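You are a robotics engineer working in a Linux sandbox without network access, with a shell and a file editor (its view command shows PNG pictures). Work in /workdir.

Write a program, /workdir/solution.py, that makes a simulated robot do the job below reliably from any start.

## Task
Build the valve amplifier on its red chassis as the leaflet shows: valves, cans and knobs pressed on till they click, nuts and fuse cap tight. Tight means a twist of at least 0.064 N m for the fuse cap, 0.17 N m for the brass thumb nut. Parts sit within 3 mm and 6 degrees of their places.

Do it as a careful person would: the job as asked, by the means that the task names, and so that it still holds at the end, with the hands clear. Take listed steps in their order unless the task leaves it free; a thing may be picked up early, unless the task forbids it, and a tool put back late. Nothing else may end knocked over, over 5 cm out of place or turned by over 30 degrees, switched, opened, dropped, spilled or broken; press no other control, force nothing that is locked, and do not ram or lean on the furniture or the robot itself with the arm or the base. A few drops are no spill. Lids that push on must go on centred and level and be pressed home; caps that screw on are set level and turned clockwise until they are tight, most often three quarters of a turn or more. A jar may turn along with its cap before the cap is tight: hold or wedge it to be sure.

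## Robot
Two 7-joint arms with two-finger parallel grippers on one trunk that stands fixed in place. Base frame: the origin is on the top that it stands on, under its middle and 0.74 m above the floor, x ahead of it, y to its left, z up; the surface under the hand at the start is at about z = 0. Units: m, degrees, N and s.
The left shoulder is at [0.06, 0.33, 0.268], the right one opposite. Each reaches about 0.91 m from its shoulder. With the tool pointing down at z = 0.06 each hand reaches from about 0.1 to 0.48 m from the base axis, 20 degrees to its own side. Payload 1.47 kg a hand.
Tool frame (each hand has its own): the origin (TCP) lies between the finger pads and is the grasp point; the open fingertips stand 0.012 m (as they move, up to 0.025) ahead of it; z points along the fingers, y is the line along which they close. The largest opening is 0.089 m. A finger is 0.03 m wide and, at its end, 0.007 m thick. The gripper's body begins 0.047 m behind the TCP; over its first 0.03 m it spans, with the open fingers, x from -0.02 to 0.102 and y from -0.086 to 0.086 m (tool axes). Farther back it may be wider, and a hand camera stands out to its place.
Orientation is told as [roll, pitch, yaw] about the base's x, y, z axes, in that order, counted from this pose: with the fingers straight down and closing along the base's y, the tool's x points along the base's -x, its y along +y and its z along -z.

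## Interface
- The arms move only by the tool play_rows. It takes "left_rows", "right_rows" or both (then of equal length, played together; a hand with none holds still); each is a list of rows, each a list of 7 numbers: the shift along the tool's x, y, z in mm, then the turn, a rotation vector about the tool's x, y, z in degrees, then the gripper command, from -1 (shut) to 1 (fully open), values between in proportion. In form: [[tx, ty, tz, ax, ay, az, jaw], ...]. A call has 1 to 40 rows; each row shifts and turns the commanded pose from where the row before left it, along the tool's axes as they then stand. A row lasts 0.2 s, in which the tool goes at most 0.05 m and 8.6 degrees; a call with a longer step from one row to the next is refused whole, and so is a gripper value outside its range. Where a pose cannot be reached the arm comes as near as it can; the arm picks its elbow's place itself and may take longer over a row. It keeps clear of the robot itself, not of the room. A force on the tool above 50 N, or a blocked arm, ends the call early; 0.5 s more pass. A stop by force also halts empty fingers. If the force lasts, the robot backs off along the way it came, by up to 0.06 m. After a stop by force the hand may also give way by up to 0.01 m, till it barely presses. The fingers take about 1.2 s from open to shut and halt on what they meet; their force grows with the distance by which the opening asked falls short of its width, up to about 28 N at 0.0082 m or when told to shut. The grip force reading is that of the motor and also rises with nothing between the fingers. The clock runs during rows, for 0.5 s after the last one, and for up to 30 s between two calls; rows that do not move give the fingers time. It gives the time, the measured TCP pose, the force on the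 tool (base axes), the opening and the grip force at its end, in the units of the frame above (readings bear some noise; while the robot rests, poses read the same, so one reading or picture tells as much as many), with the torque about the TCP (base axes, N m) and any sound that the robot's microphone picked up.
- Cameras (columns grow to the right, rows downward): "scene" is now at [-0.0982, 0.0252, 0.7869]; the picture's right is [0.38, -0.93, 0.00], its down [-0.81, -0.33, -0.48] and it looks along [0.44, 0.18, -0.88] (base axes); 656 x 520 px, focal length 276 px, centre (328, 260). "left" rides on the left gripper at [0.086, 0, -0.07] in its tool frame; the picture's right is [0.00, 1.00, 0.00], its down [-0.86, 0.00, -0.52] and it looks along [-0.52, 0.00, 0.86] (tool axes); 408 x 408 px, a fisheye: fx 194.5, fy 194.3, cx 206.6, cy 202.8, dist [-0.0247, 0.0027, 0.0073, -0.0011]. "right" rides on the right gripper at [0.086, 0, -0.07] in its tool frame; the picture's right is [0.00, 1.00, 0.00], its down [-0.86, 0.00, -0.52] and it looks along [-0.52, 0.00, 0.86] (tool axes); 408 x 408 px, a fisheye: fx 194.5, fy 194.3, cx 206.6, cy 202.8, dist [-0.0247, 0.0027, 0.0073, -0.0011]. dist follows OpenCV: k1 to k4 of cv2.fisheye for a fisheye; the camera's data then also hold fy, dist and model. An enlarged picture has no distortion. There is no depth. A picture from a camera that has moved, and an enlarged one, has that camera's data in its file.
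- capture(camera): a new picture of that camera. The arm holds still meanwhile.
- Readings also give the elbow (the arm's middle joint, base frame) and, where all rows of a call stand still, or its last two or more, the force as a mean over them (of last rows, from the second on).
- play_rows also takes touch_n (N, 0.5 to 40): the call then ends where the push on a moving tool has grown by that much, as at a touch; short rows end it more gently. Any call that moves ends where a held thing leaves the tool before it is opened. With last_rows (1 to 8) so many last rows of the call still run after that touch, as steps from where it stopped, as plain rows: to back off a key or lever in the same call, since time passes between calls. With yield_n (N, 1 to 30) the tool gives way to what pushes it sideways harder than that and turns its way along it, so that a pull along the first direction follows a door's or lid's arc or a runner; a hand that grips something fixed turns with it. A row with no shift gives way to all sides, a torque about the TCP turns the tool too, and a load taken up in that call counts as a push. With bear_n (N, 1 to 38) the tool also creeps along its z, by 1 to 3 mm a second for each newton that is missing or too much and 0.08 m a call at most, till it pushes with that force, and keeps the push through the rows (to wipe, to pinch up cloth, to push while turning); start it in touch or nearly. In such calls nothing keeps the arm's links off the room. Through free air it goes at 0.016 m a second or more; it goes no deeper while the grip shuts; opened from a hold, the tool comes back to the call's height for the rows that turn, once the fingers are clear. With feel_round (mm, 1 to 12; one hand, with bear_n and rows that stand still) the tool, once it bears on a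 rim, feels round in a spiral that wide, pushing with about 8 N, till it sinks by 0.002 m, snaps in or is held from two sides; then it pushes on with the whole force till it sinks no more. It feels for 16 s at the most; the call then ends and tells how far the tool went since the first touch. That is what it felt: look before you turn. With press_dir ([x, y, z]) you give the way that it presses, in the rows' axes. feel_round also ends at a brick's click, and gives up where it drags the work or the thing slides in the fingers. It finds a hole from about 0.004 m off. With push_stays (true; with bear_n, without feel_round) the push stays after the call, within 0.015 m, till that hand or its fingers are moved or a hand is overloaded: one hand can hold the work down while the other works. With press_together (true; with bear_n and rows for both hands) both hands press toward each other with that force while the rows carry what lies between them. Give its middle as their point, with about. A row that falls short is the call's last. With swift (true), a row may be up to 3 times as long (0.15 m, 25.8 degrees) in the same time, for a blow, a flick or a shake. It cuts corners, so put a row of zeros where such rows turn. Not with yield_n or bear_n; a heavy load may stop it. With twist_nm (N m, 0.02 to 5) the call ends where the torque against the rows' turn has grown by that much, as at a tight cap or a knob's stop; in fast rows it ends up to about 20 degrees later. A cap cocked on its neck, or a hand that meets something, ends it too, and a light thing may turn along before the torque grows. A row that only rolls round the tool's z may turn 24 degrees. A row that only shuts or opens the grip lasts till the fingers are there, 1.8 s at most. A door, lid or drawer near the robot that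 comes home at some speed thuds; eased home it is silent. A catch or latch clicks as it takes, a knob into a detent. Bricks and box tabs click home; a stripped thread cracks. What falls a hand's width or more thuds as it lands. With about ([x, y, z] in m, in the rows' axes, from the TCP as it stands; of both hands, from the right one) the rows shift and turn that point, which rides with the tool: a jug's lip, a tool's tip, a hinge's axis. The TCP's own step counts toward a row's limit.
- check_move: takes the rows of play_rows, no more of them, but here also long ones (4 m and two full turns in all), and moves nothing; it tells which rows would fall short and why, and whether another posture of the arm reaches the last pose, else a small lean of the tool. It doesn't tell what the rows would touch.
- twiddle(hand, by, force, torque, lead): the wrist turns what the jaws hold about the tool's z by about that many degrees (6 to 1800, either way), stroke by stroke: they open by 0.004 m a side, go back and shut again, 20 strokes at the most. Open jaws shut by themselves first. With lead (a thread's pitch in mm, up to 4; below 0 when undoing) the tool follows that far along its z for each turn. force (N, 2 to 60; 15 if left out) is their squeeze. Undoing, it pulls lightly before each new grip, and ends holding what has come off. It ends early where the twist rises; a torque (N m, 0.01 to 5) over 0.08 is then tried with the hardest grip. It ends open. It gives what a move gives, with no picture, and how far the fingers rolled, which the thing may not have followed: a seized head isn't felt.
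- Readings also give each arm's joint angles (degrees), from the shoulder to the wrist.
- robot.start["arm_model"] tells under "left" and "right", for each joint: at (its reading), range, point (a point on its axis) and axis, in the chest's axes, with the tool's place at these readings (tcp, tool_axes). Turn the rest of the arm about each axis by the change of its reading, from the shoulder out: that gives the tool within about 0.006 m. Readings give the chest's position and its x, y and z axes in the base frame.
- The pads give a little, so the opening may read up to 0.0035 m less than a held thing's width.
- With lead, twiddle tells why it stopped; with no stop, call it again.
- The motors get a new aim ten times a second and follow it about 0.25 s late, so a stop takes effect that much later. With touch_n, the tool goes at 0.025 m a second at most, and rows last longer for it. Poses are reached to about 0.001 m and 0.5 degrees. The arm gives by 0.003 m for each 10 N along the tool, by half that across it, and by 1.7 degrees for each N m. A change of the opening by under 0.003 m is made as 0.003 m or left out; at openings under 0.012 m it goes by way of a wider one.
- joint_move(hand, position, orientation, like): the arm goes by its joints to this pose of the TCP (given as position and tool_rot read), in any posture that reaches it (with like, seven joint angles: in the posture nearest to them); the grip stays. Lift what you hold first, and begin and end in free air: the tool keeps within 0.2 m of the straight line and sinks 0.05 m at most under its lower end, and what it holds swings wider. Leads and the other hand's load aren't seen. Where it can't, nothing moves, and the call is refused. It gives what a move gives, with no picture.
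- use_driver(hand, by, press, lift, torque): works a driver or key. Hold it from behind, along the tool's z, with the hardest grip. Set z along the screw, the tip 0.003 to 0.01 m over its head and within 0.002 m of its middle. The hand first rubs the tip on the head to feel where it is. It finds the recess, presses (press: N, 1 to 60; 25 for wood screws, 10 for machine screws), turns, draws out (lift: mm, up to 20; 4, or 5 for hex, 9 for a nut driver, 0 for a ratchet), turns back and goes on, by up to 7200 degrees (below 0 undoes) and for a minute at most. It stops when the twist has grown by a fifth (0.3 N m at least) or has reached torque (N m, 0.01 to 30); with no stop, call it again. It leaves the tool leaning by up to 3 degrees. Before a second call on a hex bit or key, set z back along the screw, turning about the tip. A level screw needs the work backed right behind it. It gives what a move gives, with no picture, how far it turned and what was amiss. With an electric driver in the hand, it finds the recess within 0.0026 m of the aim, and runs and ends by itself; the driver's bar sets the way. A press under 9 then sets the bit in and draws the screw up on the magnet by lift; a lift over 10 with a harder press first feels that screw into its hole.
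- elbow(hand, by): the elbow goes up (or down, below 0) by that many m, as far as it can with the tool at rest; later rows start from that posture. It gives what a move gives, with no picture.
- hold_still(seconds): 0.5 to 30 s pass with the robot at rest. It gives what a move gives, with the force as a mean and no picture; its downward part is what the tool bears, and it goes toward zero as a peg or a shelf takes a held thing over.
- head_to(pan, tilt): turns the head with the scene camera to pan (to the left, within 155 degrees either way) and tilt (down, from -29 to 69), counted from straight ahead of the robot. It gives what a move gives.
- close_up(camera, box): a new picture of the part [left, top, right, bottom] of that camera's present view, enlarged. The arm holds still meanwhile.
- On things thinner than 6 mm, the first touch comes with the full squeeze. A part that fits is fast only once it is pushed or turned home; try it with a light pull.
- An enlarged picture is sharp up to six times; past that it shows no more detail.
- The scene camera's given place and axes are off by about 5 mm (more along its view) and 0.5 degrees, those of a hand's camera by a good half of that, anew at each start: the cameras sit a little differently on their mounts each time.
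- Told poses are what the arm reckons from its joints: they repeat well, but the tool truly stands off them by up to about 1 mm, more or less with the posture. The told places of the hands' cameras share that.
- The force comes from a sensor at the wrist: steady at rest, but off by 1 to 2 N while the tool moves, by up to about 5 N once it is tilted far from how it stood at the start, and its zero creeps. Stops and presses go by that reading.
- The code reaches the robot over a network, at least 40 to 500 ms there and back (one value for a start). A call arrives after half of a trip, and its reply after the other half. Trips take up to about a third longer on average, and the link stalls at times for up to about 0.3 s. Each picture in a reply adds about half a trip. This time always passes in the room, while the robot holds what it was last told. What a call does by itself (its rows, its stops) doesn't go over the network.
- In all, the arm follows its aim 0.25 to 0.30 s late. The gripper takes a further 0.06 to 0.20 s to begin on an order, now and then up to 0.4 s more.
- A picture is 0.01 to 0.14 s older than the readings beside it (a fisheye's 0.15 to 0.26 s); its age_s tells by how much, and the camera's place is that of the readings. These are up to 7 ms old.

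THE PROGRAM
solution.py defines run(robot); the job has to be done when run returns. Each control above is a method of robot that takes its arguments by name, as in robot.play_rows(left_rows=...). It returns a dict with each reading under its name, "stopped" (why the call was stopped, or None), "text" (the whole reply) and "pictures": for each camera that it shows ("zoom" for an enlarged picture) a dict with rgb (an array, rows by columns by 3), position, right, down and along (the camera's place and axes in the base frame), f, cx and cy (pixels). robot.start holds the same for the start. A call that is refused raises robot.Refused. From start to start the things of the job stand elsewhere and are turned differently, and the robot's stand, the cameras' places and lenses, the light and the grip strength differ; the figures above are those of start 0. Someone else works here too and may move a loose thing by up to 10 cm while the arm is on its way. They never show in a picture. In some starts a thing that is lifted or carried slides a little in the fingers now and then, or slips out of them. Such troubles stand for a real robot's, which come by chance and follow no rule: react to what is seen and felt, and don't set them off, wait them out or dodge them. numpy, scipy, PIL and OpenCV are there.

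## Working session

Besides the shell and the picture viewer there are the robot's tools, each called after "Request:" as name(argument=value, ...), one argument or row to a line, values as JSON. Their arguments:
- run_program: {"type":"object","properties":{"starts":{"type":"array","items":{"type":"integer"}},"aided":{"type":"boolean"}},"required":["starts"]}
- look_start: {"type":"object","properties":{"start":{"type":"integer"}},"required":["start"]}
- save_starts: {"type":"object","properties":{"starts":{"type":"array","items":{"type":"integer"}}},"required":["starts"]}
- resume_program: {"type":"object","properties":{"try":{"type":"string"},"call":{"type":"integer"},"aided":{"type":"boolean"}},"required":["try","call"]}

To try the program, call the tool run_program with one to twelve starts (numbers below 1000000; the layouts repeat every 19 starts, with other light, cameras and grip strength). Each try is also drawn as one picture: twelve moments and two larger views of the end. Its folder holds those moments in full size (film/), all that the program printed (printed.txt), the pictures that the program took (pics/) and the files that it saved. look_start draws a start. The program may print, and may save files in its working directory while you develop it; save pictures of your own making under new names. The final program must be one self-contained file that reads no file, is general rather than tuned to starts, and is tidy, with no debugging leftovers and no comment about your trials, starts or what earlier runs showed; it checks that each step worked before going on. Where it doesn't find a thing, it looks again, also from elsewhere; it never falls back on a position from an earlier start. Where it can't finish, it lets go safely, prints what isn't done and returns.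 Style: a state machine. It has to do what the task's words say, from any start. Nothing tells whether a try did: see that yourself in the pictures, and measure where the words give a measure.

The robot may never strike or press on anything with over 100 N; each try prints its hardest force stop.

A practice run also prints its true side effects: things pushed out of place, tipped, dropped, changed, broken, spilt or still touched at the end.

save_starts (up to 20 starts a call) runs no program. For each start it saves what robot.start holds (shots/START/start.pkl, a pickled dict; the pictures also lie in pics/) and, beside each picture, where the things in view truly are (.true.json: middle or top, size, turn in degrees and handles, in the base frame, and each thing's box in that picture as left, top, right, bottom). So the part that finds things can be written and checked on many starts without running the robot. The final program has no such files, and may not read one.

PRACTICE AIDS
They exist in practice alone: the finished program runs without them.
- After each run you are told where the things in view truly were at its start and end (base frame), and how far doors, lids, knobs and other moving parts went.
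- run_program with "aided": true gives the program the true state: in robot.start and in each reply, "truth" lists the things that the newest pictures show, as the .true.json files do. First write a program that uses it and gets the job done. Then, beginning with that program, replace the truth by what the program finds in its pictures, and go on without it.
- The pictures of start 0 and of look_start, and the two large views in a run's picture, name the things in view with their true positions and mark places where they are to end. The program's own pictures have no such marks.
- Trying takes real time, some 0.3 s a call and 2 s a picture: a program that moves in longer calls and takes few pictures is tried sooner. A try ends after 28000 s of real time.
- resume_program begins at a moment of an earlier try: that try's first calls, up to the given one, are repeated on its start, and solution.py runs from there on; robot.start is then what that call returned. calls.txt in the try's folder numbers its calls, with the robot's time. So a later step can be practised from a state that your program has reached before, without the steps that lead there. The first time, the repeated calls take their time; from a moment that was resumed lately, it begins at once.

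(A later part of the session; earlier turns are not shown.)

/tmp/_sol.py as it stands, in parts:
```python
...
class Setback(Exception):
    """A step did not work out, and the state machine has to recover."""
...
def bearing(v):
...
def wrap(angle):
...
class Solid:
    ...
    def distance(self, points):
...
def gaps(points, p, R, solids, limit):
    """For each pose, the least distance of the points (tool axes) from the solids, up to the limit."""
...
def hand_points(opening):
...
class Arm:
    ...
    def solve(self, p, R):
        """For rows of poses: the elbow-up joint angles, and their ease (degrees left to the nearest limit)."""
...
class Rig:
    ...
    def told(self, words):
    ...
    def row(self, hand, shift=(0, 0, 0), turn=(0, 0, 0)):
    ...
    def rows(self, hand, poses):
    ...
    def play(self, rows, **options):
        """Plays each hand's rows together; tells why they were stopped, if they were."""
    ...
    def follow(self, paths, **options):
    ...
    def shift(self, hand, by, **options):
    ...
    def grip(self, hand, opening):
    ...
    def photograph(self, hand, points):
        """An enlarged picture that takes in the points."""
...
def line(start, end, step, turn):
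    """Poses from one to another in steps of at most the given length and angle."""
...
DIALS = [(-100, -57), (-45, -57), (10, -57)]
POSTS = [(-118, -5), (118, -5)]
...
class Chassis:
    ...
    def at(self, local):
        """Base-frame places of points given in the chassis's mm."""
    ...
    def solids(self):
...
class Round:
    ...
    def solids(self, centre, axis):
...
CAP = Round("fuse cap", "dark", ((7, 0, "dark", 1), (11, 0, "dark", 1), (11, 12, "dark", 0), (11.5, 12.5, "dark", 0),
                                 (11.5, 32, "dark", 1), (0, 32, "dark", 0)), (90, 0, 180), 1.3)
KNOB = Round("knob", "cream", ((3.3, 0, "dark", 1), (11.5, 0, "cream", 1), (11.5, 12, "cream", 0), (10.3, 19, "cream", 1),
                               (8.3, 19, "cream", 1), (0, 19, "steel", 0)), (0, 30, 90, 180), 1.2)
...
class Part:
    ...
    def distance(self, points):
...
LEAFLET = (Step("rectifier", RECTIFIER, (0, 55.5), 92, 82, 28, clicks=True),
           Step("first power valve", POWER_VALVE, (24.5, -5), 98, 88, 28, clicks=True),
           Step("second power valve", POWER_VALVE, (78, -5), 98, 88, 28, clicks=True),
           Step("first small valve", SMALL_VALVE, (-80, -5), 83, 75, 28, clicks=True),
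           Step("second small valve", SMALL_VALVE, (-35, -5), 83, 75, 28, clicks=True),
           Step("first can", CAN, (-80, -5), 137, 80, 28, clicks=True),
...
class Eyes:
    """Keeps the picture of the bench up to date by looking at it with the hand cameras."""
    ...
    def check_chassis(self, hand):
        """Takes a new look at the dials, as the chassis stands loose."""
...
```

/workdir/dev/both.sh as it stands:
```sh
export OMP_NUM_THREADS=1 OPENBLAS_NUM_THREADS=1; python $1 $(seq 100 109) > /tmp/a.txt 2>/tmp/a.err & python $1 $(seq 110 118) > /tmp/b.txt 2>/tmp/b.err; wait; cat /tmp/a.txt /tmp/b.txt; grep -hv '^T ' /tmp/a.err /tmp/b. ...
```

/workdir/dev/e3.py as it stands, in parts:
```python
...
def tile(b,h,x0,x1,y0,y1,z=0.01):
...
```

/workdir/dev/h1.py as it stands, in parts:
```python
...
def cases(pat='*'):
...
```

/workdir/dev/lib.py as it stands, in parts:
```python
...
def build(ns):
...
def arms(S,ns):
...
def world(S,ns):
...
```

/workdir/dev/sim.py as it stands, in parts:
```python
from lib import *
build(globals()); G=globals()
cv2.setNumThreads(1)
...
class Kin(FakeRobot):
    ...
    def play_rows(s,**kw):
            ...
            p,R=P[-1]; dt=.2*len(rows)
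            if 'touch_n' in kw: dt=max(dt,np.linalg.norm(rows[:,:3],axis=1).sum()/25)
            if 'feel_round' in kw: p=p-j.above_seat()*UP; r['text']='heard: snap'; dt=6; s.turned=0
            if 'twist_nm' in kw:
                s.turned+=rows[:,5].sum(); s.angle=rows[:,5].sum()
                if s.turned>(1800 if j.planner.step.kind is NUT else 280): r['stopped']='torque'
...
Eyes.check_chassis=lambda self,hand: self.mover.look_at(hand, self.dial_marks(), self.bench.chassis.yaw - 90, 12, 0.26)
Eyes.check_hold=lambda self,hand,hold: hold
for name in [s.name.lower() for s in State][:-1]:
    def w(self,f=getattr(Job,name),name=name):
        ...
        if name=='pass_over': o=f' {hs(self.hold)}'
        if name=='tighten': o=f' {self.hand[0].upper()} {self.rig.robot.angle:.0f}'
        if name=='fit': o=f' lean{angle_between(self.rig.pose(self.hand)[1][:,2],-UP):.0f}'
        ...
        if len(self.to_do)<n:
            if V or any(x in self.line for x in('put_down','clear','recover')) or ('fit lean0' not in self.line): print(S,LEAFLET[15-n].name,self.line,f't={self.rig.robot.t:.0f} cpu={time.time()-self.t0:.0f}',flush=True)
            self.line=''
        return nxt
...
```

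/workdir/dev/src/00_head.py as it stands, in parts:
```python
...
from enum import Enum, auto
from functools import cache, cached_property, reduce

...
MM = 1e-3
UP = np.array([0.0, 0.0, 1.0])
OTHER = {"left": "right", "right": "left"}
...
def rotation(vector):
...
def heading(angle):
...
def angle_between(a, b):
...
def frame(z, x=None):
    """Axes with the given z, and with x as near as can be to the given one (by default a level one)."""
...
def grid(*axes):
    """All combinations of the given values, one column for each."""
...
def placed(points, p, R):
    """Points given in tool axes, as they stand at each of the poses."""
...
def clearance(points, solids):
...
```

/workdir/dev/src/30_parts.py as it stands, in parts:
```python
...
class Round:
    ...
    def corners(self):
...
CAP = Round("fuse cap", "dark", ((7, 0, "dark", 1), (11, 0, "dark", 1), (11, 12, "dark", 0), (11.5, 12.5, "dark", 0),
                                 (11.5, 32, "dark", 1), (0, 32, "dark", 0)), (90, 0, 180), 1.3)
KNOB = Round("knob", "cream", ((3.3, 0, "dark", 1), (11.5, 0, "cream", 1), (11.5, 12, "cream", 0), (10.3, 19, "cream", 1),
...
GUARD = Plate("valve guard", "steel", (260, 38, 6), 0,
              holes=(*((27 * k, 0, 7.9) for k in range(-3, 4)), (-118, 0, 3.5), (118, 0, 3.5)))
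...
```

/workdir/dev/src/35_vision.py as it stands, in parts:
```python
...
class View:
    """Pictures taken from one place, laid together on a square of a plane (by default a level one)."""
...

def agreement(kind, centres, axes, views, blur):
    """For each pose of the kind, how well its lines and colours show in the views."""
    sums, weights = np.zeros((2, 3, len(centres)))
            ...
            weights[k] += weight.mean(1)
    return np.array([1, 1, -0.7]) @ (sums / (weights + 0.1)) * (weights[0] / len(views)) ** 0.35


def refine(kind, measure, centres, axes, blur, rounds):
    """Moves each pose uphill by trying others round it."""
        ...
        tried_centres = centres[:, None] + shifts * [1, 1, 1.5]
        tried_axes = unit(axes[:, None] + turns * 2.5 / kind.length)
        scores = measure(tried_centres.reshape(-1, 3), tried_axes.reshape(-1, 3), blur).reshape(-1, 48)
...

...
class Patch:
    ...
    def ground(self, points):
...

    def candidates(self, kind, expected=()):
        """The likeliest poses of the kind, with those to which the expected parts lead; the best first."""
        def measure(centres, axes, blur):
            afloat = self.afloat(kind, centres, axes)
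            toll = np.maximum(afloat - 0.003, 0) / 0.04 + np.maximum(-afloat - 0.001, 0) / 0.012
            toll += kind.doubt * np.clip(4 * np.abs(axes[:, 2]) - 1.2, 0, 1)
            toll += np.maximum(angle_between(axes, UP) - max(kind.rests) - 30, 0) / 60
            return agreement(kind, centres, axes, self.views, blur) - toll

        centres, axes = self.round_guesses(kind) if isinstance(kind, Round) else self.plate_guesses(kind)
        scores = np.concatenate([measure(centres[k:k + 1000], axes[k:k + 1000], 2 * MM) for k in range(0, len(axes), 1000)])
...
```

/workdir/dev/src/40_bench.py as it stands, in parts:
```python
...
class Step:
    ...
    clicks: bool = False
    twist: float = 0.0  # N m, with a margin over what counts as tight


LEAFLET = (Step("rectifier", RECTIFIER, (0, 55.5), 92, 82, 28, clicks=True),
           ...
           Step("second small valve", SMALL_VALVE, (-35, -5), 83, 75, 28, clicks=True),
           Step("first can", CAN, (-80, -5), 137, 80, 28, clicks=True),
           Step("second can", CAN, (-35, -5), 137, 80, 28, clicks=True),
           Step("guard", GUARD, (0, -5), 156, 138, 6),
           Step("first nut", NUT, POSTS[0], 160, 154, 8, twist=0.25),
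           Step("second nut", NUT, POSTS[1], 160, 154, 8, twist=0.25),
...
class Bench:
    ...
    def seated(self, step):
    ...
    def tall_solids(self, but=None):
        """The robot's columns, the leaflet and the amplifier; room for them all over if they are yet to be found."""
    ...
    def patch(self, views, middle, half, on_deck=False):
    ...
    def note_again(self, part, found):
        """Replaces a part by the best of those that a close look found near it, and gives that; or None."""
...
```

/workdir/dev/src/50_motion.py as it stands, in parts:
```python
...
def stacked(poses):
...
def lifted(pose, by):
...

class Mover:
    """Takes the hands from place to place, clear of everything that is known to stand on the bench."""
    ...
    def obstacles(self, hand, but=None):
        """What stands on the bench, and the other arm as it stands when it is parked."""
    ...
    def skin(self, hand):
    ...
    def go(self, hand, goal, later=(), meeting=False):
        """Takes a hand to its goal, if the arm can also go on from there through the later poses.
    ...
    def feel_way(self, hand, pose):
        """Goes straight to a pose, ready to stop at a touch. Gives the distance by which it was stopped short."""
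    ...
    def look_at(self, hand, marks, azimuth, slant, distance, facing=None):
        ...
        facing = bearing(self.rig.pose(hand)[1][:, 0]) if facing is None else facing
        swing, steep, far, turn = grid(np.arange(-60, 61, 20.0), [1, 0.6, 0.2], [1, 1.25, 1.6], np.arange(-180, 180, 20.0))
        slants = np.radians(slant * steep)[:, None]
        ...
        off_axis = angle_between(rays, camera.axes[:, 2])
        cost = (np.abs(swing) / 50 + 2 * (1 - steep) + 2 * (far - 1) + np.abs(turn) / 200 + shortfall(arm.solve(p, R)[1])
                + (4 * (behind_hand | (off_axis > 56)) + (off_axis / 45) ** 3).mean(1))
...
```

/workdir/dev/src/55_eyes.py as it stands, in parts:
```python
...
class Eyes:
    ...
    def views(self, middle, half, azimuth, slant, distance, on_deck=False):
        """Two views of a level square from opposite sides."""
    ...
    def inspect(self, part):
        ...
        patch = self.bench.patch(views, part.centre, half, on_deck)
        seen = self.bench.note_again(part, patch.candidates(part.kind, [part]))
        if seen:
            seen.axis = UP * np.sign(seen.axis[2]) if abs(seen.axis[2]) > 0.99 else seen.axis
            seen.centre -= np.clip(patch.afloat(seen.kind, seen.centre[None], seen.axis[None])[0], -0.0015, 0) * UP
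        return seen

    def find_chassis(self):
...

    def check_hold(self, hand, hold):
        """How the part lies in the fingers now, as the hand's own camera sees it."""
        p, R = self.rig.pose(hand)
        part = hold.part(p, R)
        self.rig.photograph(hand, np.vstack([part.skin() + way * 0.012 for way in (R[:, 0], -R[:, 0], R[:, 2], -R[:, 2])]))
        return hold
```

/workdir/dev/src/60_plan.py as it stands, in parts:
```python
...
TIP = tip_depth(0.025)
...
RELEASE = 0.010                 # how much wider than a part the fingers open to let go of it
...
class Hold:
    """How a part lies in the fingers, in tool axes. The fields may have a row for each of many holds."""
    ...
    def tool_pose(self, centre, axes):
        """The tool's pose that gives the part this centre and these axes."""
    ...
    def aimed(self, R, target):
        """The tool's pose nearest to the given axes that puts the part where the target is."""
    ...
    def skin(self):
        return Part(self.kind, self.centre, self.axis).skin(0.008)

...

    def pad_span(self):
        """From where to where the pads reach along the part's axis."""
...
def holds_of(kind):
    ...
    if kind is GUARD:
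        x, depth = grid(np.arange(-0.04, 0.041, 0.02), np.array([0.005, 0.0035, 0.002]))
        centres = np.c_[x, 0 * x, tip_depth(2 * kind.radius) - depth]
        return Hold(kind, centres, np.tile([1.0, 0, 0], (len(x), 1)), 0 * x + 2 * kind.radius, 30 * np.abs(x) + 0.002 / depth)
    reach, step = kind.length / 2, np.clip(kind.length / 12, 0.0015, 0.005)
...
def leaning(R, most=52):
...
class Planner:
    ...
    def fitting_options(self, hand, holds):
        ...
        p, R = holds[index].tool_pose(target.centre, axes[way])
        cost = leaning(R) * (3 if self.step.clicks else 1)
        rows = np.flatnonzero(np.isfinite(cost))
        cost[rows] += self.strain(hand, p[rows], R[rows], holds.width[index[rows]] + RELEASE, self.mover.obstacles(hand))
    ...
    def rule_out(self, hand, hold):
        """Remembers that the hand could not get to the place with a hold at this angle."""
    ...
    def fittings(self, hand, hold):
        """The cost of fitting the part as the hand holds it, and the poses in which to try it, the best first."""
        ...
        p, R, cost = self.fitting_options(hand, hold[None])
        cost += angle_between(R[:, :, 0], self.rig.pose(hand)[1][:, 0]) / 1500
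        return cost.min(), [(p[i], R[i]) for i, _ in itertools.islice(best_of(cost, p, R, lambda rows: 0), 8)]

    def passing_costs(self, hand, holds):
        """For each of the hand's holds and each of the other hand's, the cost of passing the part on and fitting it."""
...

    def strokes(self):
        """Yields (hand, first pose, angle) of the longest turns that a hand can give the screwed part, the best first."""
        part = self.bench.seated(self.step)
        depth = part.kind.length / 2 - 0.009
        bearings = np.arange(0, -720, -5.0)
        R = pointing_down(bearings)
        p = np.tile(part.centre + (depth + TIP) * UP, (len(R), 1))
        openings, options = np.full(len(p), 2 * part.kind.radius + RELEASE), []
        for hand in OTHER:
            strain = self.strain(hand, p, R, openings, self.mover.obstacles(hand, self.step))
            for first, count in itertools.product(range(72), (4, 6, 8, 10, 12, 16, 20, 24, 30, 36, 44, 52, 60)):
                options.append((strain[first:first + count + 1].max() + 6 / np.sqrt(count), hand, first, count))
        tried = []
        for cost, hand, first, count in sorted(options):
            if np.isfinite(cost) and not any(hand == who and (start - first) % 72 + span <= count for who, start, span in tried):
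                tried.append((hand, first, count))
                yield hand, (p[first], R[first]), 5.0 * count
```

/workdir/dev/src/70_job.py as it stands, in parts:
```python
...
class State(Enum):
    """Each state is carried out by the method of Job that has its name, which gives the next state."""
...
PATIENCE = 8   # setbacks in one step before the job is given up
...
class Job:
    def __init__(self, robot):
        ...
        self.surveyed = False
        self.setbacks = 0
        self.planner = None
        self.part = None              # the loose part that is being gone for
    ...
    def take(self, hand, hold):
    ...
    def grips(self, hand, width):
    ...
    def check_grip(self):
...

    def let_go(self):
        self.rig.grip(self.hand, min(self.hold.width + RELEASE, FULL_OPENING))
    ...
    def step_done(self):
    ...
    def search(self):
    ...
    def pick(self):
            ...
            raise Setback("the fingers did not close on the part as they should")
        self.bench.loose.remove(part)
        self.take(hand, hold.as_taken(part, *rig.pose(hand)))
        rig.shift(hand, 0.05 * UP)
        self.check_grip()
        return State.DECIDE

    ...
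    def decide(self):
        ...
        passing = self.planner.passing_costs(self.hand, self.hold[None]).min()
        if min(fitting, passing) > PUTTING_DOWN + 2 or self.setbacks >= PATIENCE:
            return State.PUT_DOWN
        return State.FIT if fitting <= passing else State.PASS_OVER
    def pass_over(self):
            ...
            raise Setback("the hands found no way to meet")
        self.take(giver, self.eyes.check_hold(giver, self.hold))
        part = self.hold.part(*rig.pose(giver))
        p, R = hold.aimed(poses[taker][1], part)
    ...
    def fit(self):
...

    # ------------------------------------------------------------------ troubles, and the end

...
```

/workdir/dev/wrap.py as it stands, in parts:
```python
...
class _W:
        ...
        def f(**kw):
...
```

```bash
cd /workdir/dev; python - <<'E'
import re
def sub(f,a,b,c=1):
    s=open(f).read(); assert s.count(a)>=1,(f,a); open(f,'w').write(s.replace(a,b) if c==0 else s.replace(a,b,c))
P='src/30_parts.py'
sub(P,'''(11.5, 32, "dark", 1), (0, 32, "dark", 0))''','''(11.5, 31, "dark", 0), (10.5, 32, "dark", 1), (0, 32, "dark", 0))''')
B='src/40_bench.py'
sub(B,'137, 80, 28','137, 77, 28',0)
sub(B,'''    twist: float = 0.0  # N m, with a margin over what counts as tight
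''','''    twist: float = 0.0  # N m, with a margin over what counts as tight
    thread: float = 0.0  # how far it goes down as it is screwed on
''')
sub(B,'twist=0.25)','twist=0.25, thread=6)',0)
V='src/35_vision.py'
sub(V,'''def agreement(kind, centres, axes, views, blur):
    """For each pose of the kind, how well its lines and colours show in the views."""''','''def agreement(kind, centres, axes, views, blur, by_colour=1.0):
    """For each pose of the kind, how well its lines and colours show in the views."""''')
sub(V,'np.array([1, 1, -0.7]) @','np.array([1, by_colour, -0.7 * by_colour]) @')
sub(V,'''def refine(kind, measure, centres, axes, blur, rounds):''','''def refine(kind, measure, centres, axes, blur, rounds, turning=2.5):''')
sub(V,'turns * 2.5 / kind.length','turns * turning / kind.length')
sub(V,'''        def measure(centres, axes, blur):
            afloat = self.afloat(kind, centres, axes)
            toll = np.maximum(afloat - 0.003, 0) / 0.04 + np.maximum(-afloat - 0.001, 0) / 0.012
            toll += kind.doubt * np.clip(4 * np.abs(axes[:, 2]) - 1.2, 0, 1)
            toll += np.maximum(angle_between(axes, UP) - max(kind.rests) - 30, 0) / 60
            return agreement(kind, centres, axes, self.views, blur) - toll

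''','''        measure = partial(self.measure, kind)
''')
sub(V,'''    def candidates(self, kind, expected=()):''','''    def measure(self, kind, centres, axes, blur):
        """For each pose, its agreement with the views, less a toll if the kind is unlikely to rest so."""
        afloat = self.afloat(kind, centres, axes)
        toll = np.maximum(afloat - (0.01 if kind is GUARD else 0.003), 0) / 0.04 + np.maximum(-afloat - 0.001, 0) / 0.012
        toll += kind.doubt * np.clip(4 * np.abs(axes[:, 2]) - 1.2, 0, 1)
        toll += np.maximum(angle_between(axes, UP) - max(kind.rests) - 30, 0) / 60
        return agreement(kind, centres, axes, self.views, blur) - toll

    def settled(self, part):
        """The part stood upright if it leans less than it could without falling, and lifted out of its ground."""
        kind, centres, axes = part.kind, part.centre[None], part.axis[None]
        if abs(part.axis[2]) > (0.93 if kind.length > 4 * kind.radius else 0.985):
            centres, axes, _ = refine(kind, partial(self.measure, kind), centres, np.sign(axes * UP), 0.6 * MM, 8, 0)
        return replace(part, centre=centres[0] - np.clip(self.afloat(kind, centres, axes)[0], -0.0015, 0) * UP, axis=axes[0])

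    def candidates(self, kind, expected=()):''')
sub('src/00_head.py','cached_property, reduce','cached_property, partial, reduce')
E_='src/55_eyes.py'
sub(E_,'''        seen = self.bench.note_again(part, patch.candidates(part.kind, [part]))
        if seen:
            seen.axis = UP * np.sign(seen.axis[2]) if abs(seen.axis[2]) > 0.99 else seen.axis
            seen.centre -= np.clip(patch.afloat(seen.kind, seen.centre[None], seen.axis[None])[0], -0.0015, 0) * UP
        return seen
''','''        return self.bench.note_again(part, map(patch.settled, patch.candidates(part.kind, [part])))
''')
s=open(E_).read(); i=s.index('    def check_hold')
open(E_,'w').write(s[:i]+'''    def check_hold(self, hand, hold):
        """How the part lies in the fingers now, as the hand's own camera sees it; it may have slid or tipped."""
        (p, R), camera, kind = self.rig.pose(hand), self.rig.cameras[hand], hold.kind
        centre = p + R @ hold.centre
        half, axes = min(kind.length / 2 + kind.radius / 2, 0.045) + 0.012, frame(p + R @ camera.place - centre, R[:, 1])
        view = View([self.rig.photograph(hand, corners(0, half) @ axes.T + centre)], camera, centre, half, half / 200, axes)
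        tolls = [0.01, 0.02, 0.03] if kind is GUARD else [0.01, 0.1, 0.012]
        changes = np.zeros((1, 3))
        for blur, step, counts, keep in ((1, 1, (12, 3, 4), 8), (0.5, 0.4, (3, 2, 2), 3), (0.3, 0.15, (3, 2, 2), 1)):
            around = np.stack(grid(*(np.arange(-count, count + 1) for count in counts)), 1) * step * [1, 1.5, 3]
            changes = (changes[:, None] + around).reshape(-1, 3)
            tried = hold.slipped(changes)
            scores = agreement(kind, p + tried.centre @ R.T, tried.axis @ R.T, [view], blur * MM, 0) - np.abs(changes) @ tolls
            changes = changes[np.argsort(-scores)[:keep]]
        return hold.slipped(changes[0]) if scores.max() > 0.15 else hold
''')
L='src/60_plan.py'
sub(L,'''    def pad_span(self):''','''    def slipped(self, change):
        """This hold after the part slid along and across its axis (mm) and tipped between the pads (degrees)."""
        along, across, tip = np.moveaxis(change[..., None], -2, 0)
        turn = Rotation.from_rotvec(tip * [0, 1, 0], degrees=True)
        pivot = self.centre + self.axis * np.clip(self.pad_span(), -self.kind.length / 2, self.kind.length / 2).mean()
        centre = self.centre + (along * self.axis + across * np.cross([0, 1, 0], self.axis)) * MM
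        return replace(self, centre=pivot + turn.apply(centre - pivot), axis=turn.apply(self.axis))

    def pad_span(self):''')
sub(L,'.skin(0.008)','.skin(0.006)')
sub(L,'np.array([0.005, 0.0035, 0.002])','np.array([0.008, 0.006, 0.004, 0.002])')
sub(L,'30 * np.abs(x) + 0.002 / depth','30 * np.abs(x) + 0.004 / depth')
sub(L,'''        cost = leaning(R) * (3 if self.step.clicks else 1)
''','''        cost = 2 * np.sqrt(leaning(R))
''')
sub(L,'''        cost += angle_between(R[:, :, 0], self.rig.pose(hand)[1][:, 0]) / 1500
''','''        cost += angle_between(R[:, :, 0], self.rig.pose(hand)[1][:, 0]) / 1500
        sight = placed(np.linspace(self.rig.cameras[hand].place, hold.centre, 20)[:-3], p + self.step.hover * UP, R)
        cost += 0.8 * (clearance(sight, self.bench.tall_solids()).min(1) < 0.002)
''')
s=open(L).read(); i=s.index('    def strokes')
open(L,'w').write(s[:i]+'''    def strokes(self):
        """Yields (hand, hold, first pose, angle) of the longest turns that a hand can give the screwed part, the best first."""
        part = self.bench.seated(self.step)
        part.centre -= self.step.thread * MM * UP
        axes = frame(UP, heading(np.arange(0, -720, -5.0)))
        options = []
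        for hand, lean in itertools.product(OTHER, (0, -15, 15, -30, 30, -45, 45)):
            axis = rotation([0, lean, 0]) @ -UP
            hold = Hold(part.kind, TIP * UP - (part.kind.length / 2 - 0.0085) * axis, axis, 2 * part.kind.radius, 0)
            p, R = hold.tool_pose(part.centre, axes)
            openings = np.full(72, hold.width + RELEASE)
            strain = np.tile(self.strain(hand, p[:72], R[:72], openings, self.mover.obstacles(hand, self.step)), 2)
            for first, count in itertools.product(range(72), (3, 4, 6, 8, 10, 12, 16, 20, 24, 30, 36, 44, 52, 60)):
                cost = strain[first:first + count + 1].max() + 6 / np.sqrt(count) + abs(lean) / 22
                options += [(cost, (hand, lean), first, count, hold, (p[first], R[first]))] if np.isfinite(cost) else []
        tried = []
        for _, way, first, count, hold, pose in sorted(options, key=lambda option: option[0]):
            if not any(way == other and (start - first) % 72 + span <= count for other, start, span in tried):
                tried.append((way, first, count))
                yield way[0], hold, pose, 5.0 * count
''')
sub(B,'''    thread: float = 0.0  # how far it goes down as it is screwed on
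''','''    thread: float = 0.0  # how far it goes down as it is screwed on

    @property
    def hover(self):
        """How far above its seat the part is held for a last look, in metres."""
        return (self.entry - self.seat + 20) * MM
''')
M='src/50_motion.py'
sub(M,'[1, 0.6, 0.2], [1, 1.25, 1.6]','[2.2, 1, 0.6, 0.2], [1, 1.25, 1.6]')
sub(M,'2 * (1 - steep)','2 * np.abs(1 - steep)')
E
grep -n "def fit" -B2 src/70_job.py | head
```

```text
218-    # ------------------------------------------------------------------ fitting
219-
220:    def fit(self):
```

```bash
cd /workdir/dev; python - <<'E'
def sub(f,a,b,c=1):
    s=open(f).read(); assert s.count(a)>=1,(f,a); open(f,'w').write(s.replace(a,b) if c==0 else s.replace(a,b,c))
J='src/70_job.py'
s=open(J).read(); i=s.index('    def fit(self)'); j=s.index('    # ------------------------------------------------------------------ troubles')
s=s[:i]+'''    def fit(self):
        rig, hand, step = self.rig, self.hand, self.planner.step
        self.eyes.check_chassis(hand)
        for pose in self.planner.fittings(hand, self.hold)[1]:
            if self.mover.go(hand, lifted(pose, step.hover), [lifted(pose, -0.003)]):
                break
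        else:
            self.planner.rule_out(hand, self.hold)
            raise Setback(f"the {hand} hand cannot get to the place")
        self.check_grip()
        self.take(hand, self.eyes.check_hold(hand, self.hold))
        planned, pose = pose, self.hold.aimed(pose[1], self.bench.seated(step))
        if np.linalg.norm(pose[0] - planned[0]) > 0.003 and not self.planner.has_room(hand, self.hold, pose):
            raise Setback("the part has slid too far in the fingers")
        self.mover.feel_way(hand, lifted(pose, step.hover - 0.016))
        self.misses += 1
        self.press(step.push, [rig.row(hand)] * 3, feel_round=3 if self.misses == 1 else 5)
        if step.kind is GUARD:
            self.swing_onto_studs()
        if not (self.clicks_home() if step.clicks else self.sits(step.seat)):
            raise Setback("the part did not go home")
        self.bench.fitted.append(step)
        self.let_go()
        rig.shift(hand, 0.05 * UP)
        return State.TIGHTEN if step.twist else self.step_done()

    def press(self, force, rows, **options):
        down = [float(v) for v in -UP @ self.rig.pose(self.hand)[1]]
        return self.rig.play({self.hand: rows}, bear_n=force, press_dir=down, **options)

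    def above_seat(self):
        return self.hold.part(*self.rig.pose(self.hand)).centre[2] - self.planner.step.seat * MM

    def clicks_home(self):
        """Without a click, a part that is nearly home is pressed harder and then tried with a light pull."""
        rig = self.rig
        if not rig.told("snap") and self.above_seat() < 0.007:
            self.press(38, [rig.row(self.hand)] * 10)
            return rig.told("snap") or self.sits(self.planner.step.seat) and bool(rig.shift(self.hand, 0.004 * UP, touch_n=4))
        return rig.told("snap")

    def sits(self, height):
        """Whether the held part is seen to stand straight in its place, at this height in mm."""
        self.check_grip()
        self.take(self.hand, self.eyes.check_hold(self.hand, self.hold))
        part, seated = self.hold.part(*self.rig.pose(self.hand)), self.bench.seated(self.planner.step)
        return (abs(part.centre[2] - height * MM) < 0.0035 and np.linalg.norm((part.centre - seated.centre)[:2]) < 0.006
                and abs(part.axis @ seated.axis) > 0.98)

    def swing_onto_studs(self):
        """With one end on its stud, the guard is swung to and fro about it till the other end drops too."""
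        for post in POSTS:
            if self.above_seat() > 0.003:
                self.swing(self.bench.chassis.at([*post, 0]), 0.2 * np.r_[1:4, 4:-5:-1, -2, 0], self.planner.step.push)

    def swing(self, pivot, angles, force, **options):
        return self.press(force, self.rig.rows(self.hand, swung(self.rig.pose(self.hand), pivot, angles)), **options)

    def tighten(self):
        """Turns the part clockwise stroke by stroke, bearing lightly on it, till two strokes in a row meet the twist."""
        rig, step = self.rig, self.planner.step
        self.eyes.check_chassis(self.hand)
        for hand, hold, start, angle in itertools.islice(self.planner.strokes(), 12):
            rig.jaws[hand], pivot = hold.width + RELEASE, hold.part(*start).centre
            if self.mover.go(hand, lifted(start, 0.025), swung(start, pivot, np.linspace(0, angle, 4))):
                break
        else:
            raise Setback("no hand can get at the part to turn it")
        if self.mover.feel_way(hand, start) > 0.003:
            raise Setback("the fingers met something on their way to the part")
        self.hand, stops, total = hand, 0, 0
        while stops < 2 and total < 3600:
            rig.grip(hand, 0)
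            if not self.grips(hand, hold.width):
                self.bench.fitted.remove(step)
                self.last_seen = pivot
                raise Setback("the part is not in its place")
            angles = np.arange(3, min(angle, 30) + 1, 3) if stops else np.linspace(0, angle, int(angle / 8.3) + 2)[1:]
            stops = stops + 1 if self.swing(hold.part(*rig.pose(hand)).centre, angles, 4, twist_nm=step.twist) else 0
            turned = (bearing(start[1][:, 1]) - bearing(rig.pose(hand)[1][:, 1]) + 10) % 360 - 10
            total += max(turned, 10)
            if stops < 2:
                rig.grip(hand, hold.width + RELEASE)
                back = np.linspace(turned, 0, int(abs(turned) / (22 if angle > 100 else 8)) + 2)
                rig.follow({hand: swung(start, pivot, back)}, swift=True)
        self.hold = hold
        tight = stops == 2 and self.sits(step.seat - step.thread)
        self.let_go()
        rig.shift(hand, 0.04 * UP)
        if not tight:
            raise Setback("the part is not screwed home")
        return self.step_done()

'''+s[j:]
open(J,'w').write(s)
sub(J,'''        self.setbacks = 0
''','''        self.setbacks = 0             # in this step
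        self.misses = 0               # tries at fitting the part since it was picked up
''')
sub(J,'''        self.bench.loose.remove(part)
''','''        self.bench.loose.remove(part)
        self.misses = 0
''')
sub(J,'or self.setbacks >= PATIENCE:\n            return State.PUT_DOWN','or self.misses >= 3 or self.setbacks >= PATIENCE:\n            return State.PUT_DOWN')
sub(J,'''        self.take(giver, self.eyes.check_hold(giver, self.hold))
''','''        self.check_grip()
''')
M='src/50_motion.py'
sub(M,'''class Mover:''','''def swung(pose, pivot, angles):
    """The pose turned clockwise by each of the angles about an upright line."""
    return [(pivot + turn @ (pose[0] - pivot), turn @ pose[1]) for turn in rotation(-np.outer(angles, UP))]


class Mover:''')
L='src/60_plan.py'
sub(L,'''    def passing_costs(''','''    def has_room(self, hand, hold, pose):
        openings = np.array([hold.width + RELEASE])
        return np.isfinite(self.strain(hand, *stacked([pose]), openings, self.mover.obstacles(hand))[0])

    def passing_costs(''')
# dry run upkeep
sub('sim.py',"if 'touch_n' in kw: dt=max","if 'touch_n' in kw and sys._getframe(6).f_code.co_name=='put_down' or 'touch_n' in kw and sys._getframe(7).f_code.co_name=='put_down': p=p+.008*UP\n            if 'touch_n' in kw: dt=max")
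sub('sim.py',"s.turned+=rows[:,5].sum(); s.angle=rows[:,5].sum()","a=np.linalg.norm(rows[:,3:6],axis=1).sum(); s.angle=a if not s.turned else s.angle; s.turned+=a")
sub('sim.py',"o=f' {self.hand[0].upper()} {self.rig.robot.angle:.0f}'","o=f' {self.hand[0].upper()} {self.rig.robot.angle:.0f} lean{angle_between(self.rig.pose(self.hand)[1][:,2],-UP):.0f}'")
sub('sim.py',"or ('fit lean0' not in self.line)","or re.search('(fit|tighten . .{2,3}) lean[1-9]',self.line)")
sub('sim.py',"from lib import *","from lib import *\nimport re")
E
(time K=7 bash both.sh sim.py) 2>&1 | cut -c1-220
```

```text
    ~~~~~~~~~^^^^^^^^^^^^^^^^^^^^^^^^^^
  File "/tmp/_sol.py", line 309, in play
    self.call("play_rows", **{hand + "_rows": some[first:first + 40] for hand, some in rows.items()}, **options)
    ~~~~~~~~~^^^^^^^^^^^^^^^^^^^^^^^^^^^^^^^^^^^^^^^^^^^^^^^^^^^^^^^^^^^^^^^^^^^^^^^^^^^^^^^^^^^^^^^^^^^^^^^^^^^
  File "/tmp/_sol.py", line 289, in call
    reply = getattr(self.robot, name)(**arguments)
  File "/workdir/dev/sim.py", line 41, in play_rows
    w=r[h+'_grip_width'] if r[h+'_grip_force']>5 else f.f_locals['width'] if f.f_code.co_name=='tighten' else f.f_locals['hold'].width
                                                      ~~~~~~~~~~^^^^^^^^^
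KeyError: "local variable ''width'' is not defined"

real	0m6.342s
user	0m10.718s
sys	0m1.509s
```

```bash
cd /workdir/dev; python - <<'E'
def sub(f,a,b,c=1):
    s=open(f).read(); assert s.count(a)>=1,(f,a); open(f,'w').write(s.replace(a,b) if c==0 else s.replace(a,b,c))
J='src/70_job.py'
sub(J,'''        self.check_grip()
        part = self.hold.part(*rig.pose(giver))
''','''        if self.look_at_hold() > 0.003:
            raise Setback("the part has slid in the fingers")
        part = self.hold.part(*rig.pose(giver))
''')
sub(J,'''    def let_go(self):''','''    def look_at_hold(self):
        """Checks the grip and how the part lies in it. Gives the distance by which the part has slid."""
        self.check_grip()
        before = self.hold.centre
        self.take(self.hand, self.eyes.check_hold(self.hand, self.hold))
        return np.linalg.norm(self.hold.centre - before)

    def let_go(self):''')
sub(J,'''        self.check_grip()
        self.take(hand, self.eyes.check_hold(hand, self.hold))
        planned, pose = pose, self.hold.aimed(pose[1], self.bench.seated(step))
        if np.linalg.norm(pose[0] - planned[0]) > 0.003 and not self.planner.has_room(hand, self.hold, pose):
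            raise Setback("the part has slid too far in the fingers")
''','''        slid = self.look_at_hold()
        pose = self.hold.aimed(pose[1], self.bench.seated(step))
        if slid > 0.003 and not self.planner.has_room(hand, self.hold, pose):
            raise Setback("the part has slid in the fingers")
''')
sub(J,'''        self.check_grip()
        self.take(self.hand, self.eyes.check_hold(self.hand, self.hold))
        part, seated''','''        self.look_at_hold()
        part, seated''')
sub('sim.py',"f.f_locals['width'] if f.f_code.co_name=='tighten' else ","")
sub('sim.py',"Eyes.check_hold=lambda self,hand,hold: hold","Eyes.check_hold=lambda self,hand,hold: hold\nJob.sits=lambda self,h: True")
E
cat > h3.py <<'E'
from h1 import *
def check(r,h):
    e=Eyes(types.SimpleNamespace(pose=lambda hand:r['pose'],cameras={r['hand']:types.SimpleNamespace(error=r['error'],wood=r['wood'],place=(r['pic']['position']-r['pose'][0])@r['pose'][1])},photograph=lambda *a:r['pic']),None,None)
    return e.check_hold(r['hand'],h)
if __name__=='__main__':
    E=[]
    for name,r,h,t in cases(sys.argv[1] if len(sys.argv)>1 else '*'):
        if abs(t['tilt']-180)<3: continue
        p,R=r['pose']; t0=time.time(); g=check(r,h); dt=time.time()-t0
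        e0,e1=((x.part(p,R).centre-t['centre'])@R*1e3 for x in(h,g)); E.append([e0,e1])
        if os.environ.get('V') or np.abs(e1).max()>2 or np.abs(e0).max()>3: print(name,h.kind.name[:9].ljust(9),f'phi{np.degrees(np.arctan2(h.axis[0],-h.axis[2])):4.0f}',e0,'->',e1,f"tilt {angle_between(h.part(p,R).axis,UP):.0f}->{angle_between(g.part(p,R).axis,UP):.0f}/{t['tilt']} {dt:.2f}s")
    E=np.array(E); print(len(E),np.sqrt((E**2).mean(0)).round(2).tolist())
E
python h3.py;  (time K=7 bash both.sh sim.py) 2>&1 | cut -c1-220
```

```text
018_100:96 power val phi   0 [ 0.  -0.2  1. ] -> [-0.3 -0.2  2.6] tilt 0->2/1 0.31s
018_101:108 power val phi   0 [ 0.8 -0.  -4.9] -> [ 0.8 -0.  -0.5] tilt 0->0/1 0.10s
018_114:95 power val phi 180 [0.6 0.2 3. ] -> [0.6 0.2 4.3] tilt 90->90/90 0.10s
019_103:62 small val phi  90 [ 1.3 -0.3  0.2] -> [ 2.2 -0.3  0.2] tilt 46->46/46 0.10s
019_103:200 fuse      phi -15 [ 2.9  0.4 -0.3] -> [3.3 0.4 0.3] tilt 0->2/10 0.20s
019_104:63 small val phi -90 [-0.5  0.4  0.5] -> [-2.1  0.4  0.3] tilt 45->44/46 0.11s
019_104:128 valve gua phi  90 [-1.5  0.2  3.3] -> [2.1 0.2 0.2] tilt 90->90/1 0.14s
019_104:246 fuse cap  phi   0 [-0.3  0.3  5.2] -> [0.1 0.3 1.3] tilt 0->3/1 0.12s
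019_104:255 fuse cap  phi   0 [-1.  -0.1  4.8] -> [-0.2 -0.1  0.8] tilt 0->7/5 0.11s
019_104:264 fuse cap  phi   0 [-1.5  0.4  4.3] -> [-0.4  0.4  1.7] tilt 0->8/5 0.12s
019_105:79 small val phi  90 [1.8 0.2 0.8] -> [2.8 0.2 0.8] tilt 45->45/44 0.11s
59 [[0.92, 0.36, 1.64], [1.04, 0.36, 1.03]]
100 first nut  pick L phi-15[-5,39] lean15 | fit lean15 | tighten L 260 lean0 | t=165 cpu=6
100 gain knob  pick L phi-45[-10,37] lean45 | fit lean45 | t=463 cpu=26
100 tone knob  pick L phi-45[-8,39] lean45 | fit lean45 | t=495 cpu=31
100 volume knob  pick L phi-30[-8,39] lean0 | fit lean30 | t=528 cpu=37
The amplifier is built.
100 t=531 calls=214 cpu=37 
101 gain knob  pick L phi-45[-8,39] lean45 | fit lean45 | t=467 cpu=27
Not done: tone knob, volume knob
101 t=629 calls=270 cpu=40  pick L phi180[-30,7] lean0 | put_down | pick L phi180[-32,5] lean0 | put_down | pick L phi180[-32,5] lean0 | put_down | pick L phi180[-32,5] lean0 | put_down | pick L phi180[-32,5] lean0 | put
The amplifier is built.
102 t=558 calls=226 cpu=35 
103 second nut  pick R phi30[-7,40] lean14 | fit lean30 | tighten L 300 lean0 | t=302 cpu=10
103 fuse  pick R phi-15[0,44] lean15 | fit lean15 | t=331 cpu=14
103 fuse cap  pick R phi-90[-35,-5] lean1 | pass_over phi15[0,44] | fit lean15 | tighten L 50 lean45 | t=429 cpu=19
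103 tone knob  pick L phi-15[-8,36] lean15 | fit lean15 | t=488 cpu=29
The amplifier is built.
103 t=517 calls=206 cpu=34 
104 gain knob  pick L phi-45[-10,37] lean45 | fit lean45 | t=457 cpu=23
104 tone knob  pick L phi-45[-8,39] lean45 | fit lean45 | t=490 cpu=28
104 volume knob  pick L phi30[-8,39] lean4 | fit lean30 | t=522 cpu=33
The amplifier is built.
104 t=526 calls=214 cpu=33 
105 second nut  pick R phi15[-6,37] lean36 | fit lean15 | tighten L 300 lean0 | t=314 cpu=10
105 fuse  pick L phi-45[1,49] lean45 | fit lean45 | t=347 cpu=14
fuse cap: no hand can get at the part to turn it
fuse cap: no hand can get at the part to turn it
fuse cap: no hand can get at the part to turn it
fuse cap: no hand can get at the part to turn it
fuse cap: no hand can get at the part to turn it
fuse cap: no hand can get at the part to turn it
fuse cap: no hand can get at the part to turn it
fuse cap: no hand can get at the part to turn it
Not done: fuse cap, gain knob, tone knob, volume knob
105 t=409 calls=147 cpu=26  pick R phi-90[-35,-5] lean2 | pass_over phi45[-1,46] | fit lean45 | recover | recover | recover | recover | recover | recover | recover | recover |
106 gain knob  pick L phi-45[-10,37] lean45 | fit lean45 | t=462 cpu=25
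106 tone knob  pick L phi-45[-10,37] lean45 | fit lean45 | t=495 cpu=31
106 volume knob  pick L phi-30[-8,39] lean30 | fit lean30 | t=527 cpu=36
The amplifier is built.
106 t=531 calls=214 cpu=36 
107 gain knob  pick L phi-45[-10,37] lean45 | fit lean45 | t=449 cpu=25
107 tone knob  pick L phi-45[-8,39] lean45 | fit lean45 | t=481 cpu=30
107 volume knob  pick L phi30[-8,39] lean30 | fit lean30 | t=516 cpu=36
The amplifier is built.
107 t=520 calls=206 cpu=36 
108 tone knob  pick L phi-15[-6,37] lean15 | fit lean15 | t=486 cpu=31
The amplifier is built.
108 t=520 calls=214 cpu=36 
109 gain knob  pick L phi-45[-10,37] lean19 | fit lean45 | t=460 cpu=24
109 tone knob  pick L phi-45[-8,39] lean45 | fit lean45 | t=493 cpu=29
109 volume knob  pick L phi30[-7,40] lean30 | fit lean30 | t=526 cpu=34
The amplifier is built.
109 t=530 calls=214 cpu=34 
110 second nut  pick R phi-120[-23,21] lean29 | put_down | pick R phi-105[-37,1] lean15 | pass_over phi0[2,39] | fit lean0 | tighten L 260 lean0 | t=330 cpu=12
110 tone knob  pick L phi-15[-6,37] lean15 | fit lean15 | t=521 cpu=33
The amplifier is built.
110 t=555 calls=232 cpu=39 
111 first nut  pick R phi45[-10,37] lean43 | fit lean45 | tighten L 300 lean0 | t=171 cpu=5
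111 second nut  pick R phi-120[-23,21] lean29 | put_down | pick R phi-90[-28,2] lean10 | pass_over phi0[2,39] | fit lean0 | tighten L 260 lean0 | t=337 cpu=11
111 fuse  pick L phi-30[2,49] lean30 | fit lean30 | t=369 cpu=16
111 fuse cap  pick R phi-90[-30,0] lean1 | pass_over phi-30[2,49] | fit lean30 | tighten L 40 lean45 | t=475 cpu=22
The amplifier is built.
111 t=579 calls=240 cpu=38 
112 gain knob  pick L phi-15[-8,36] lean15 | fit lean15 | t=493 cpu=24
The amplifier is built.
112 t=556 calls=242 cpu=33 
113 first nut  pick L phi-30[-7,40] lean23 | fit lean30 | tighten L 260 lean0 | t=162 cpu=5
113 second nut  pick R phi-120[-23,21] lean29 | put_down | pick R phi-90[-28,2] lean10 | pass_over phi0[2,39] | fit lean0 | tighten L 120 lean0 | t=368 cpu=11
113 fuse  pick L phi-15[0,44] lean15 | fit lean15 | t=401 cpu=15
113 fuse cap  pick R phi-90[-40,-10] lean3 | pass_over phi-30[-3,44] | fit lean30 | tighten L 50 lean45 | t=497 cpu=22
113 tone knob  pick L phi-15[-8,36] lean15 | fit lean15 | t=554 cpu=32
113 volume knob  pick L phi-15[-8,36] lean15 | fit lean15 | t=583 cpu=38
The amplifier is built.
113 t=585 calls=260 cpu=38 
114 first nut  pick L phi15[-3,40] lean12 | fit lean15 | tighten L 260 lean0 | t=160 cpu=6
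114 fuse  pick L phi-45[1,49] lean45 | fit lean45 | t=321 cpu=14
114 fuse cap  pick L phi-45[-17,30] lean48 | fit lean45 | tighten L 15 lean45 | t=452 cpu=20
114 gain knob  pick L phi-45[-12,36] lean30 | fit lean45 | t=482 cpu=25
The amplifier is built.
114 t=557 calls=258 cpu=36 
115 gain knob  pick L phi-45[-10,37] lean45 | fit lean45 | t=455 cpu=25
115 tone knob  pick L phi-45[-10,37] lean45 | fit lean45 | t=488 cpu=30
The amplifier is built.
115 t=525 calls=206 cpu=35 
The amplifier is built.
116 t=532 calls=214 cpu=34 
117 gain knob  pick L phi-45[-10,37] lean45 | fit lean45 | t=463 cpu=25
117 tone knob  pick L phi-45[-8,39] lean45 | fit lean45 | t=494 cpu=30
117 volume knob  pick L phi30[-8,39] lean30 | fit lean30 | t=528 cpu=35
The amplifier is built.
117 t=532 calls=214 cpu=35 
118 second nut  pick L phi15[-2,42] lean16 | fit lean15 | tighten L 260 lean0 | t=301 cpu=10
118 fuse  pick L phi-30[2,49] lean30 | fit lean30 | t=334 cpu=14
118 fuse cap  pick R phi-90[-38,-8] lean10 | pass_over phi30[-3,44] | fit lean30 | tighten L 40 lean45 | t=440 cpu=21
118 tone knob  pick L phi-15[-8,36] lean15 | fit lean15 | t=503 cpu=31
118 volume knob  pick L phi-30[-8,39] lean52 | fit lean30 | t=532 cpu=36
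The amplifier is built.
118 t=534 calls=214 cpu=36 

real	5m48.482s
user	9m44.800s
sys	1m12.891s
```

```bash
cd /workdir/dev
cat > g1.py <<'E'
from lib import *
build(globals()); G=globals()
import matplotlib; matplotlib.use('Agg')
E
python - <<'E'
from lib import *
build(globals()); G=globals()
for S in range(100,119):
    rig,b,m=world(S,G); c=b.chassis; f=rig.arms['left'].foot
    P=c.at([(*d,0) for d in DIALS+[(90,-58)]])
    corners_=c.at([[x,y,20] for x in np.linspace(-135,135,20) for y in(-85,85)]+[[x,y,20] for x in(-135,135) for y in np.linspace(-85,85,12)])
    print(S,f'{c.x*1e3:.0f} {c.y*1e3:.0f} yaw {wrap(c.yaw):.0f}','r',(np.linalg.norm(P-f,axis=1)*1e3).round(),'holder',(P[3,:2]*1e3).round(),'az',bearing(P[3]-f).round(),'leaflet gap',(b.leaflet.distance(corners_).min()*1e3).round(),'boards',[int(min(s.distance(corners_*[1,1,.2]).min() for s in p.solids())*1e3) for p in b.boards.values()])
E
```

```text
100 274 224 yaw -90 r [158. 169. 195. 250.] holder [216. 134.] az -51.0 leaflet gap 92.0 boards [30, 31, 92]
101 252 224 yaw -99 r [152. 152. 171. 221.] holder [180. 145.] az -57.0 leaflet gap 112.0 boards [17, 21, 108]
102 306 222 yaw 5 r [229. 266. 308. 375.] holder [401. 172.] az -25.0 leaflet gap 57.0 boards [66, 76, 119]
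103 311 188 yaw 174 r [369. 315. 261. 183.] holder [228. 256.] az -24.0 leaflet gap 34.0 boards [32, 104, 172]
104 275 225 yaw -90 r [158. 169. 195. 250.] holder [217. 135.] az -51.0 leaflet gap 87.0 boards [30, 29, 96]
105 290 232 yaw -147 r [283. 238. 198. 158.] holder [183. 231.] az -39.0 leaflet gap 31.0 boards [26, 15, 83]
106 274 226 yaw -90 r [157. 168. 194. 249.] holder [216. 136.] az -51.0 leaflet gap 83.0 boards [30, 31, 92]
107 275 224 yaw -90 r [158. 169. 196. 251.] holder [217. 134.] az -51.0 leaflet gap 101.0 boards [30, 32, 93]
108 304 227 yaw 16 r [246. 274. 310. 371.] holder [406. 195.] az -21.0 leaflet gap 41.0 boards [50, 46, 90]
109 274 224 yaw -90 r [158. 169. 195. 250.] holder [216. 134.] az -52.0 leaflet gap 72.0 boards [30, 33, 94]
110 292 208 yaw 23 r [267. 286. 314. 366.] holder [398. 190.] az -23.0 leaflet gap 47.0 boards [18, 53, 101]
111 283 204 yaw 176 r [336. 281. 228. 151.] holder [197. 268.] az -24.0 leaflet gap 59.0 boards [51, 95, 155]
112 300 255 yaw -7 r [179. 226. 277. 352.] holder [382. 187.] az -24.0 leaflet gap 52.0 boards [97, 29, 102]
113 296 250 yaw 178 r [339. 285. 230. 150.] holder [209. 312.] az -7.0 leaflet gap 53.0 boards [100, 52, 104]
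114 291 206 yaw -159 r [306. 259. 215. 162.] holder [186. 228.] az -39.0 leaflet gap 58.0 boards [18, 58, 105]
115 285 213 yaw -90 r [168. 183. 210. 266.] holder [227. 123.] az -51.0 leaflet gap 66.0 boards [29, 42, 97]
116 297 196 yaw -3 r [230. 267. 310. 379.] holder [384. 134.] az -31.0 leaflet gap 38.0 boards [46, 106, 159]
117 275 225 yaw -90 r [158. 169. 195. 250.] holder [217. 136.] az -51.0 leaflet gap 119.0 boards [29, 24, 94]
118 290 205 yaw 176 r [342. 288. 234. 157.] holder [205. 269.] az -23.0 leaflet gap 59.0 boards [51, 95, 153]
```

```bash
cd /workdir/dev; cat > g1.py <<'E'
from lib import *
build(globals()); G=globals()
np.set_printoptions(precision=0,suppress=True,linewidth=200)
for S in map(int,sys.argv[1:]):
    rig,b,m=world(S,G); b.fitted=list(LEAFLET[:12]); b.loose=[p for p in b.loose if p.kind is KNOB]; step=LEAFLET[11]; part=b.seated(step)
    for hand in('right',):
        sol=m.obstacles(hand,step); axis=-UP
        hold=Hold(CAP,TIP*UP-(CAP.length/2-.0085)*axis,axis,.023,0); bs=np.r_[-30:31:10,150:211:10]+b.chassis.yaw-90
        p,R=hold.tool_pose(part.centre,frame(UP,heading(bs))); pts=hand_points(.033)
        for i in range(len(p)):
            g=np.array([min(gaps(pts,p[i:i+1]+l*UP,R[i:i+1],[s],.02)[0] for l in(0,.03,.06)) for s in sol]); k=np.argsort(g)[:2]
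            q,e=rig.arms[hand].solve(p[i:i+1],R[i:i+1])
            print(S,hand,f'cam {bearing(R[i][:,0]):.0f} ease {e[0]:.0f}',q[0],[(round(g[j]*1e3),(sol[j].centre*1e3).round().tolist()) for j in k])
E
python g1.py 105 | tr -d '.' | cut -c1-170
```

```text
105 right cam -87 ease -4 [ 78  28   0 101  -0  51 164] [(-27, [1080, 2820, 2680]), (-2, [2870, 2360, 1380])]
105 right cam -77 ease 6 [ 78  28   0 101  -0  51 154] [(-34, [1080, 2820, 2680]), (4, [2870, 2360, 1380])]
105 right cam -67 ease 16 [ 78  28   0 101  -0  51 144] [(-39, [1080, 2820, 2680]), (8, [2870, 2360, 1380])]
105 right cam -57 ease 22 [ 78  28   0 101  -0  51 134] [(-39, [1080, 2820, 2680]), (10, [2870, 2360, 1380])]
105 right cam -47 ease 22 [ 78  28   0 101  -0  51 124] [(-37, [1080, 2820, 2680]), (8, [2870, 2360, 1380])]
105 right cam -37 ease 22 [ 78  28   0 101  -0  51 114] [(-38, [1080, 2820, 2680]), (6, [1890, 1710, 1560])]
105 right cam -27 ease 22 [ 78  28   0 101  -0  51 104] [(-39, [1080, 2820, 2680]), (2, [1890, 1710, 1560])]
105 right cam 93 ease 22 [ 78  28   0 101  -0  51 -16] [(-22, [1080, 2820, 2680]), (-2, [2870, 2360, 1380])]
105 right cam 103 ease 22 [ 78  28   0 101  -0  51 -26] [(-26, [1080, 2820, 2680]), (4, [2870, 2360, 1380])]
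105 right cam 113 ease 22 [ 78  28   0 101  -0  51 -36] [(-32, [1080, 2820, 2680]), (-4, [600, 3300, 1640])]
105 right cam 123 ease 22 [ 78  28   0 101  -0  51 -46] [(-45, [1080, 2820, 2680]), (-17, [600, 3300, 1640])]
105 right cam 133 ease 22 [ 78  28   0 101  -0  51 -56] [(-57, [1080, 2820, 2680]), (-22, [600, 3300, 1640])]
105 right cam 143 ease 22 [ 78  28   0 101  -0  51 -66] [(-59, [1080, 2820, 2680]), (-21, [600, 3300, 1640])]
105 right cam 153 ease 22 [ 78  28   0 101  -0  51 -76] [(-59, [1080, 2820, 2680]), (-21, [600, 3300, 1640])]
```

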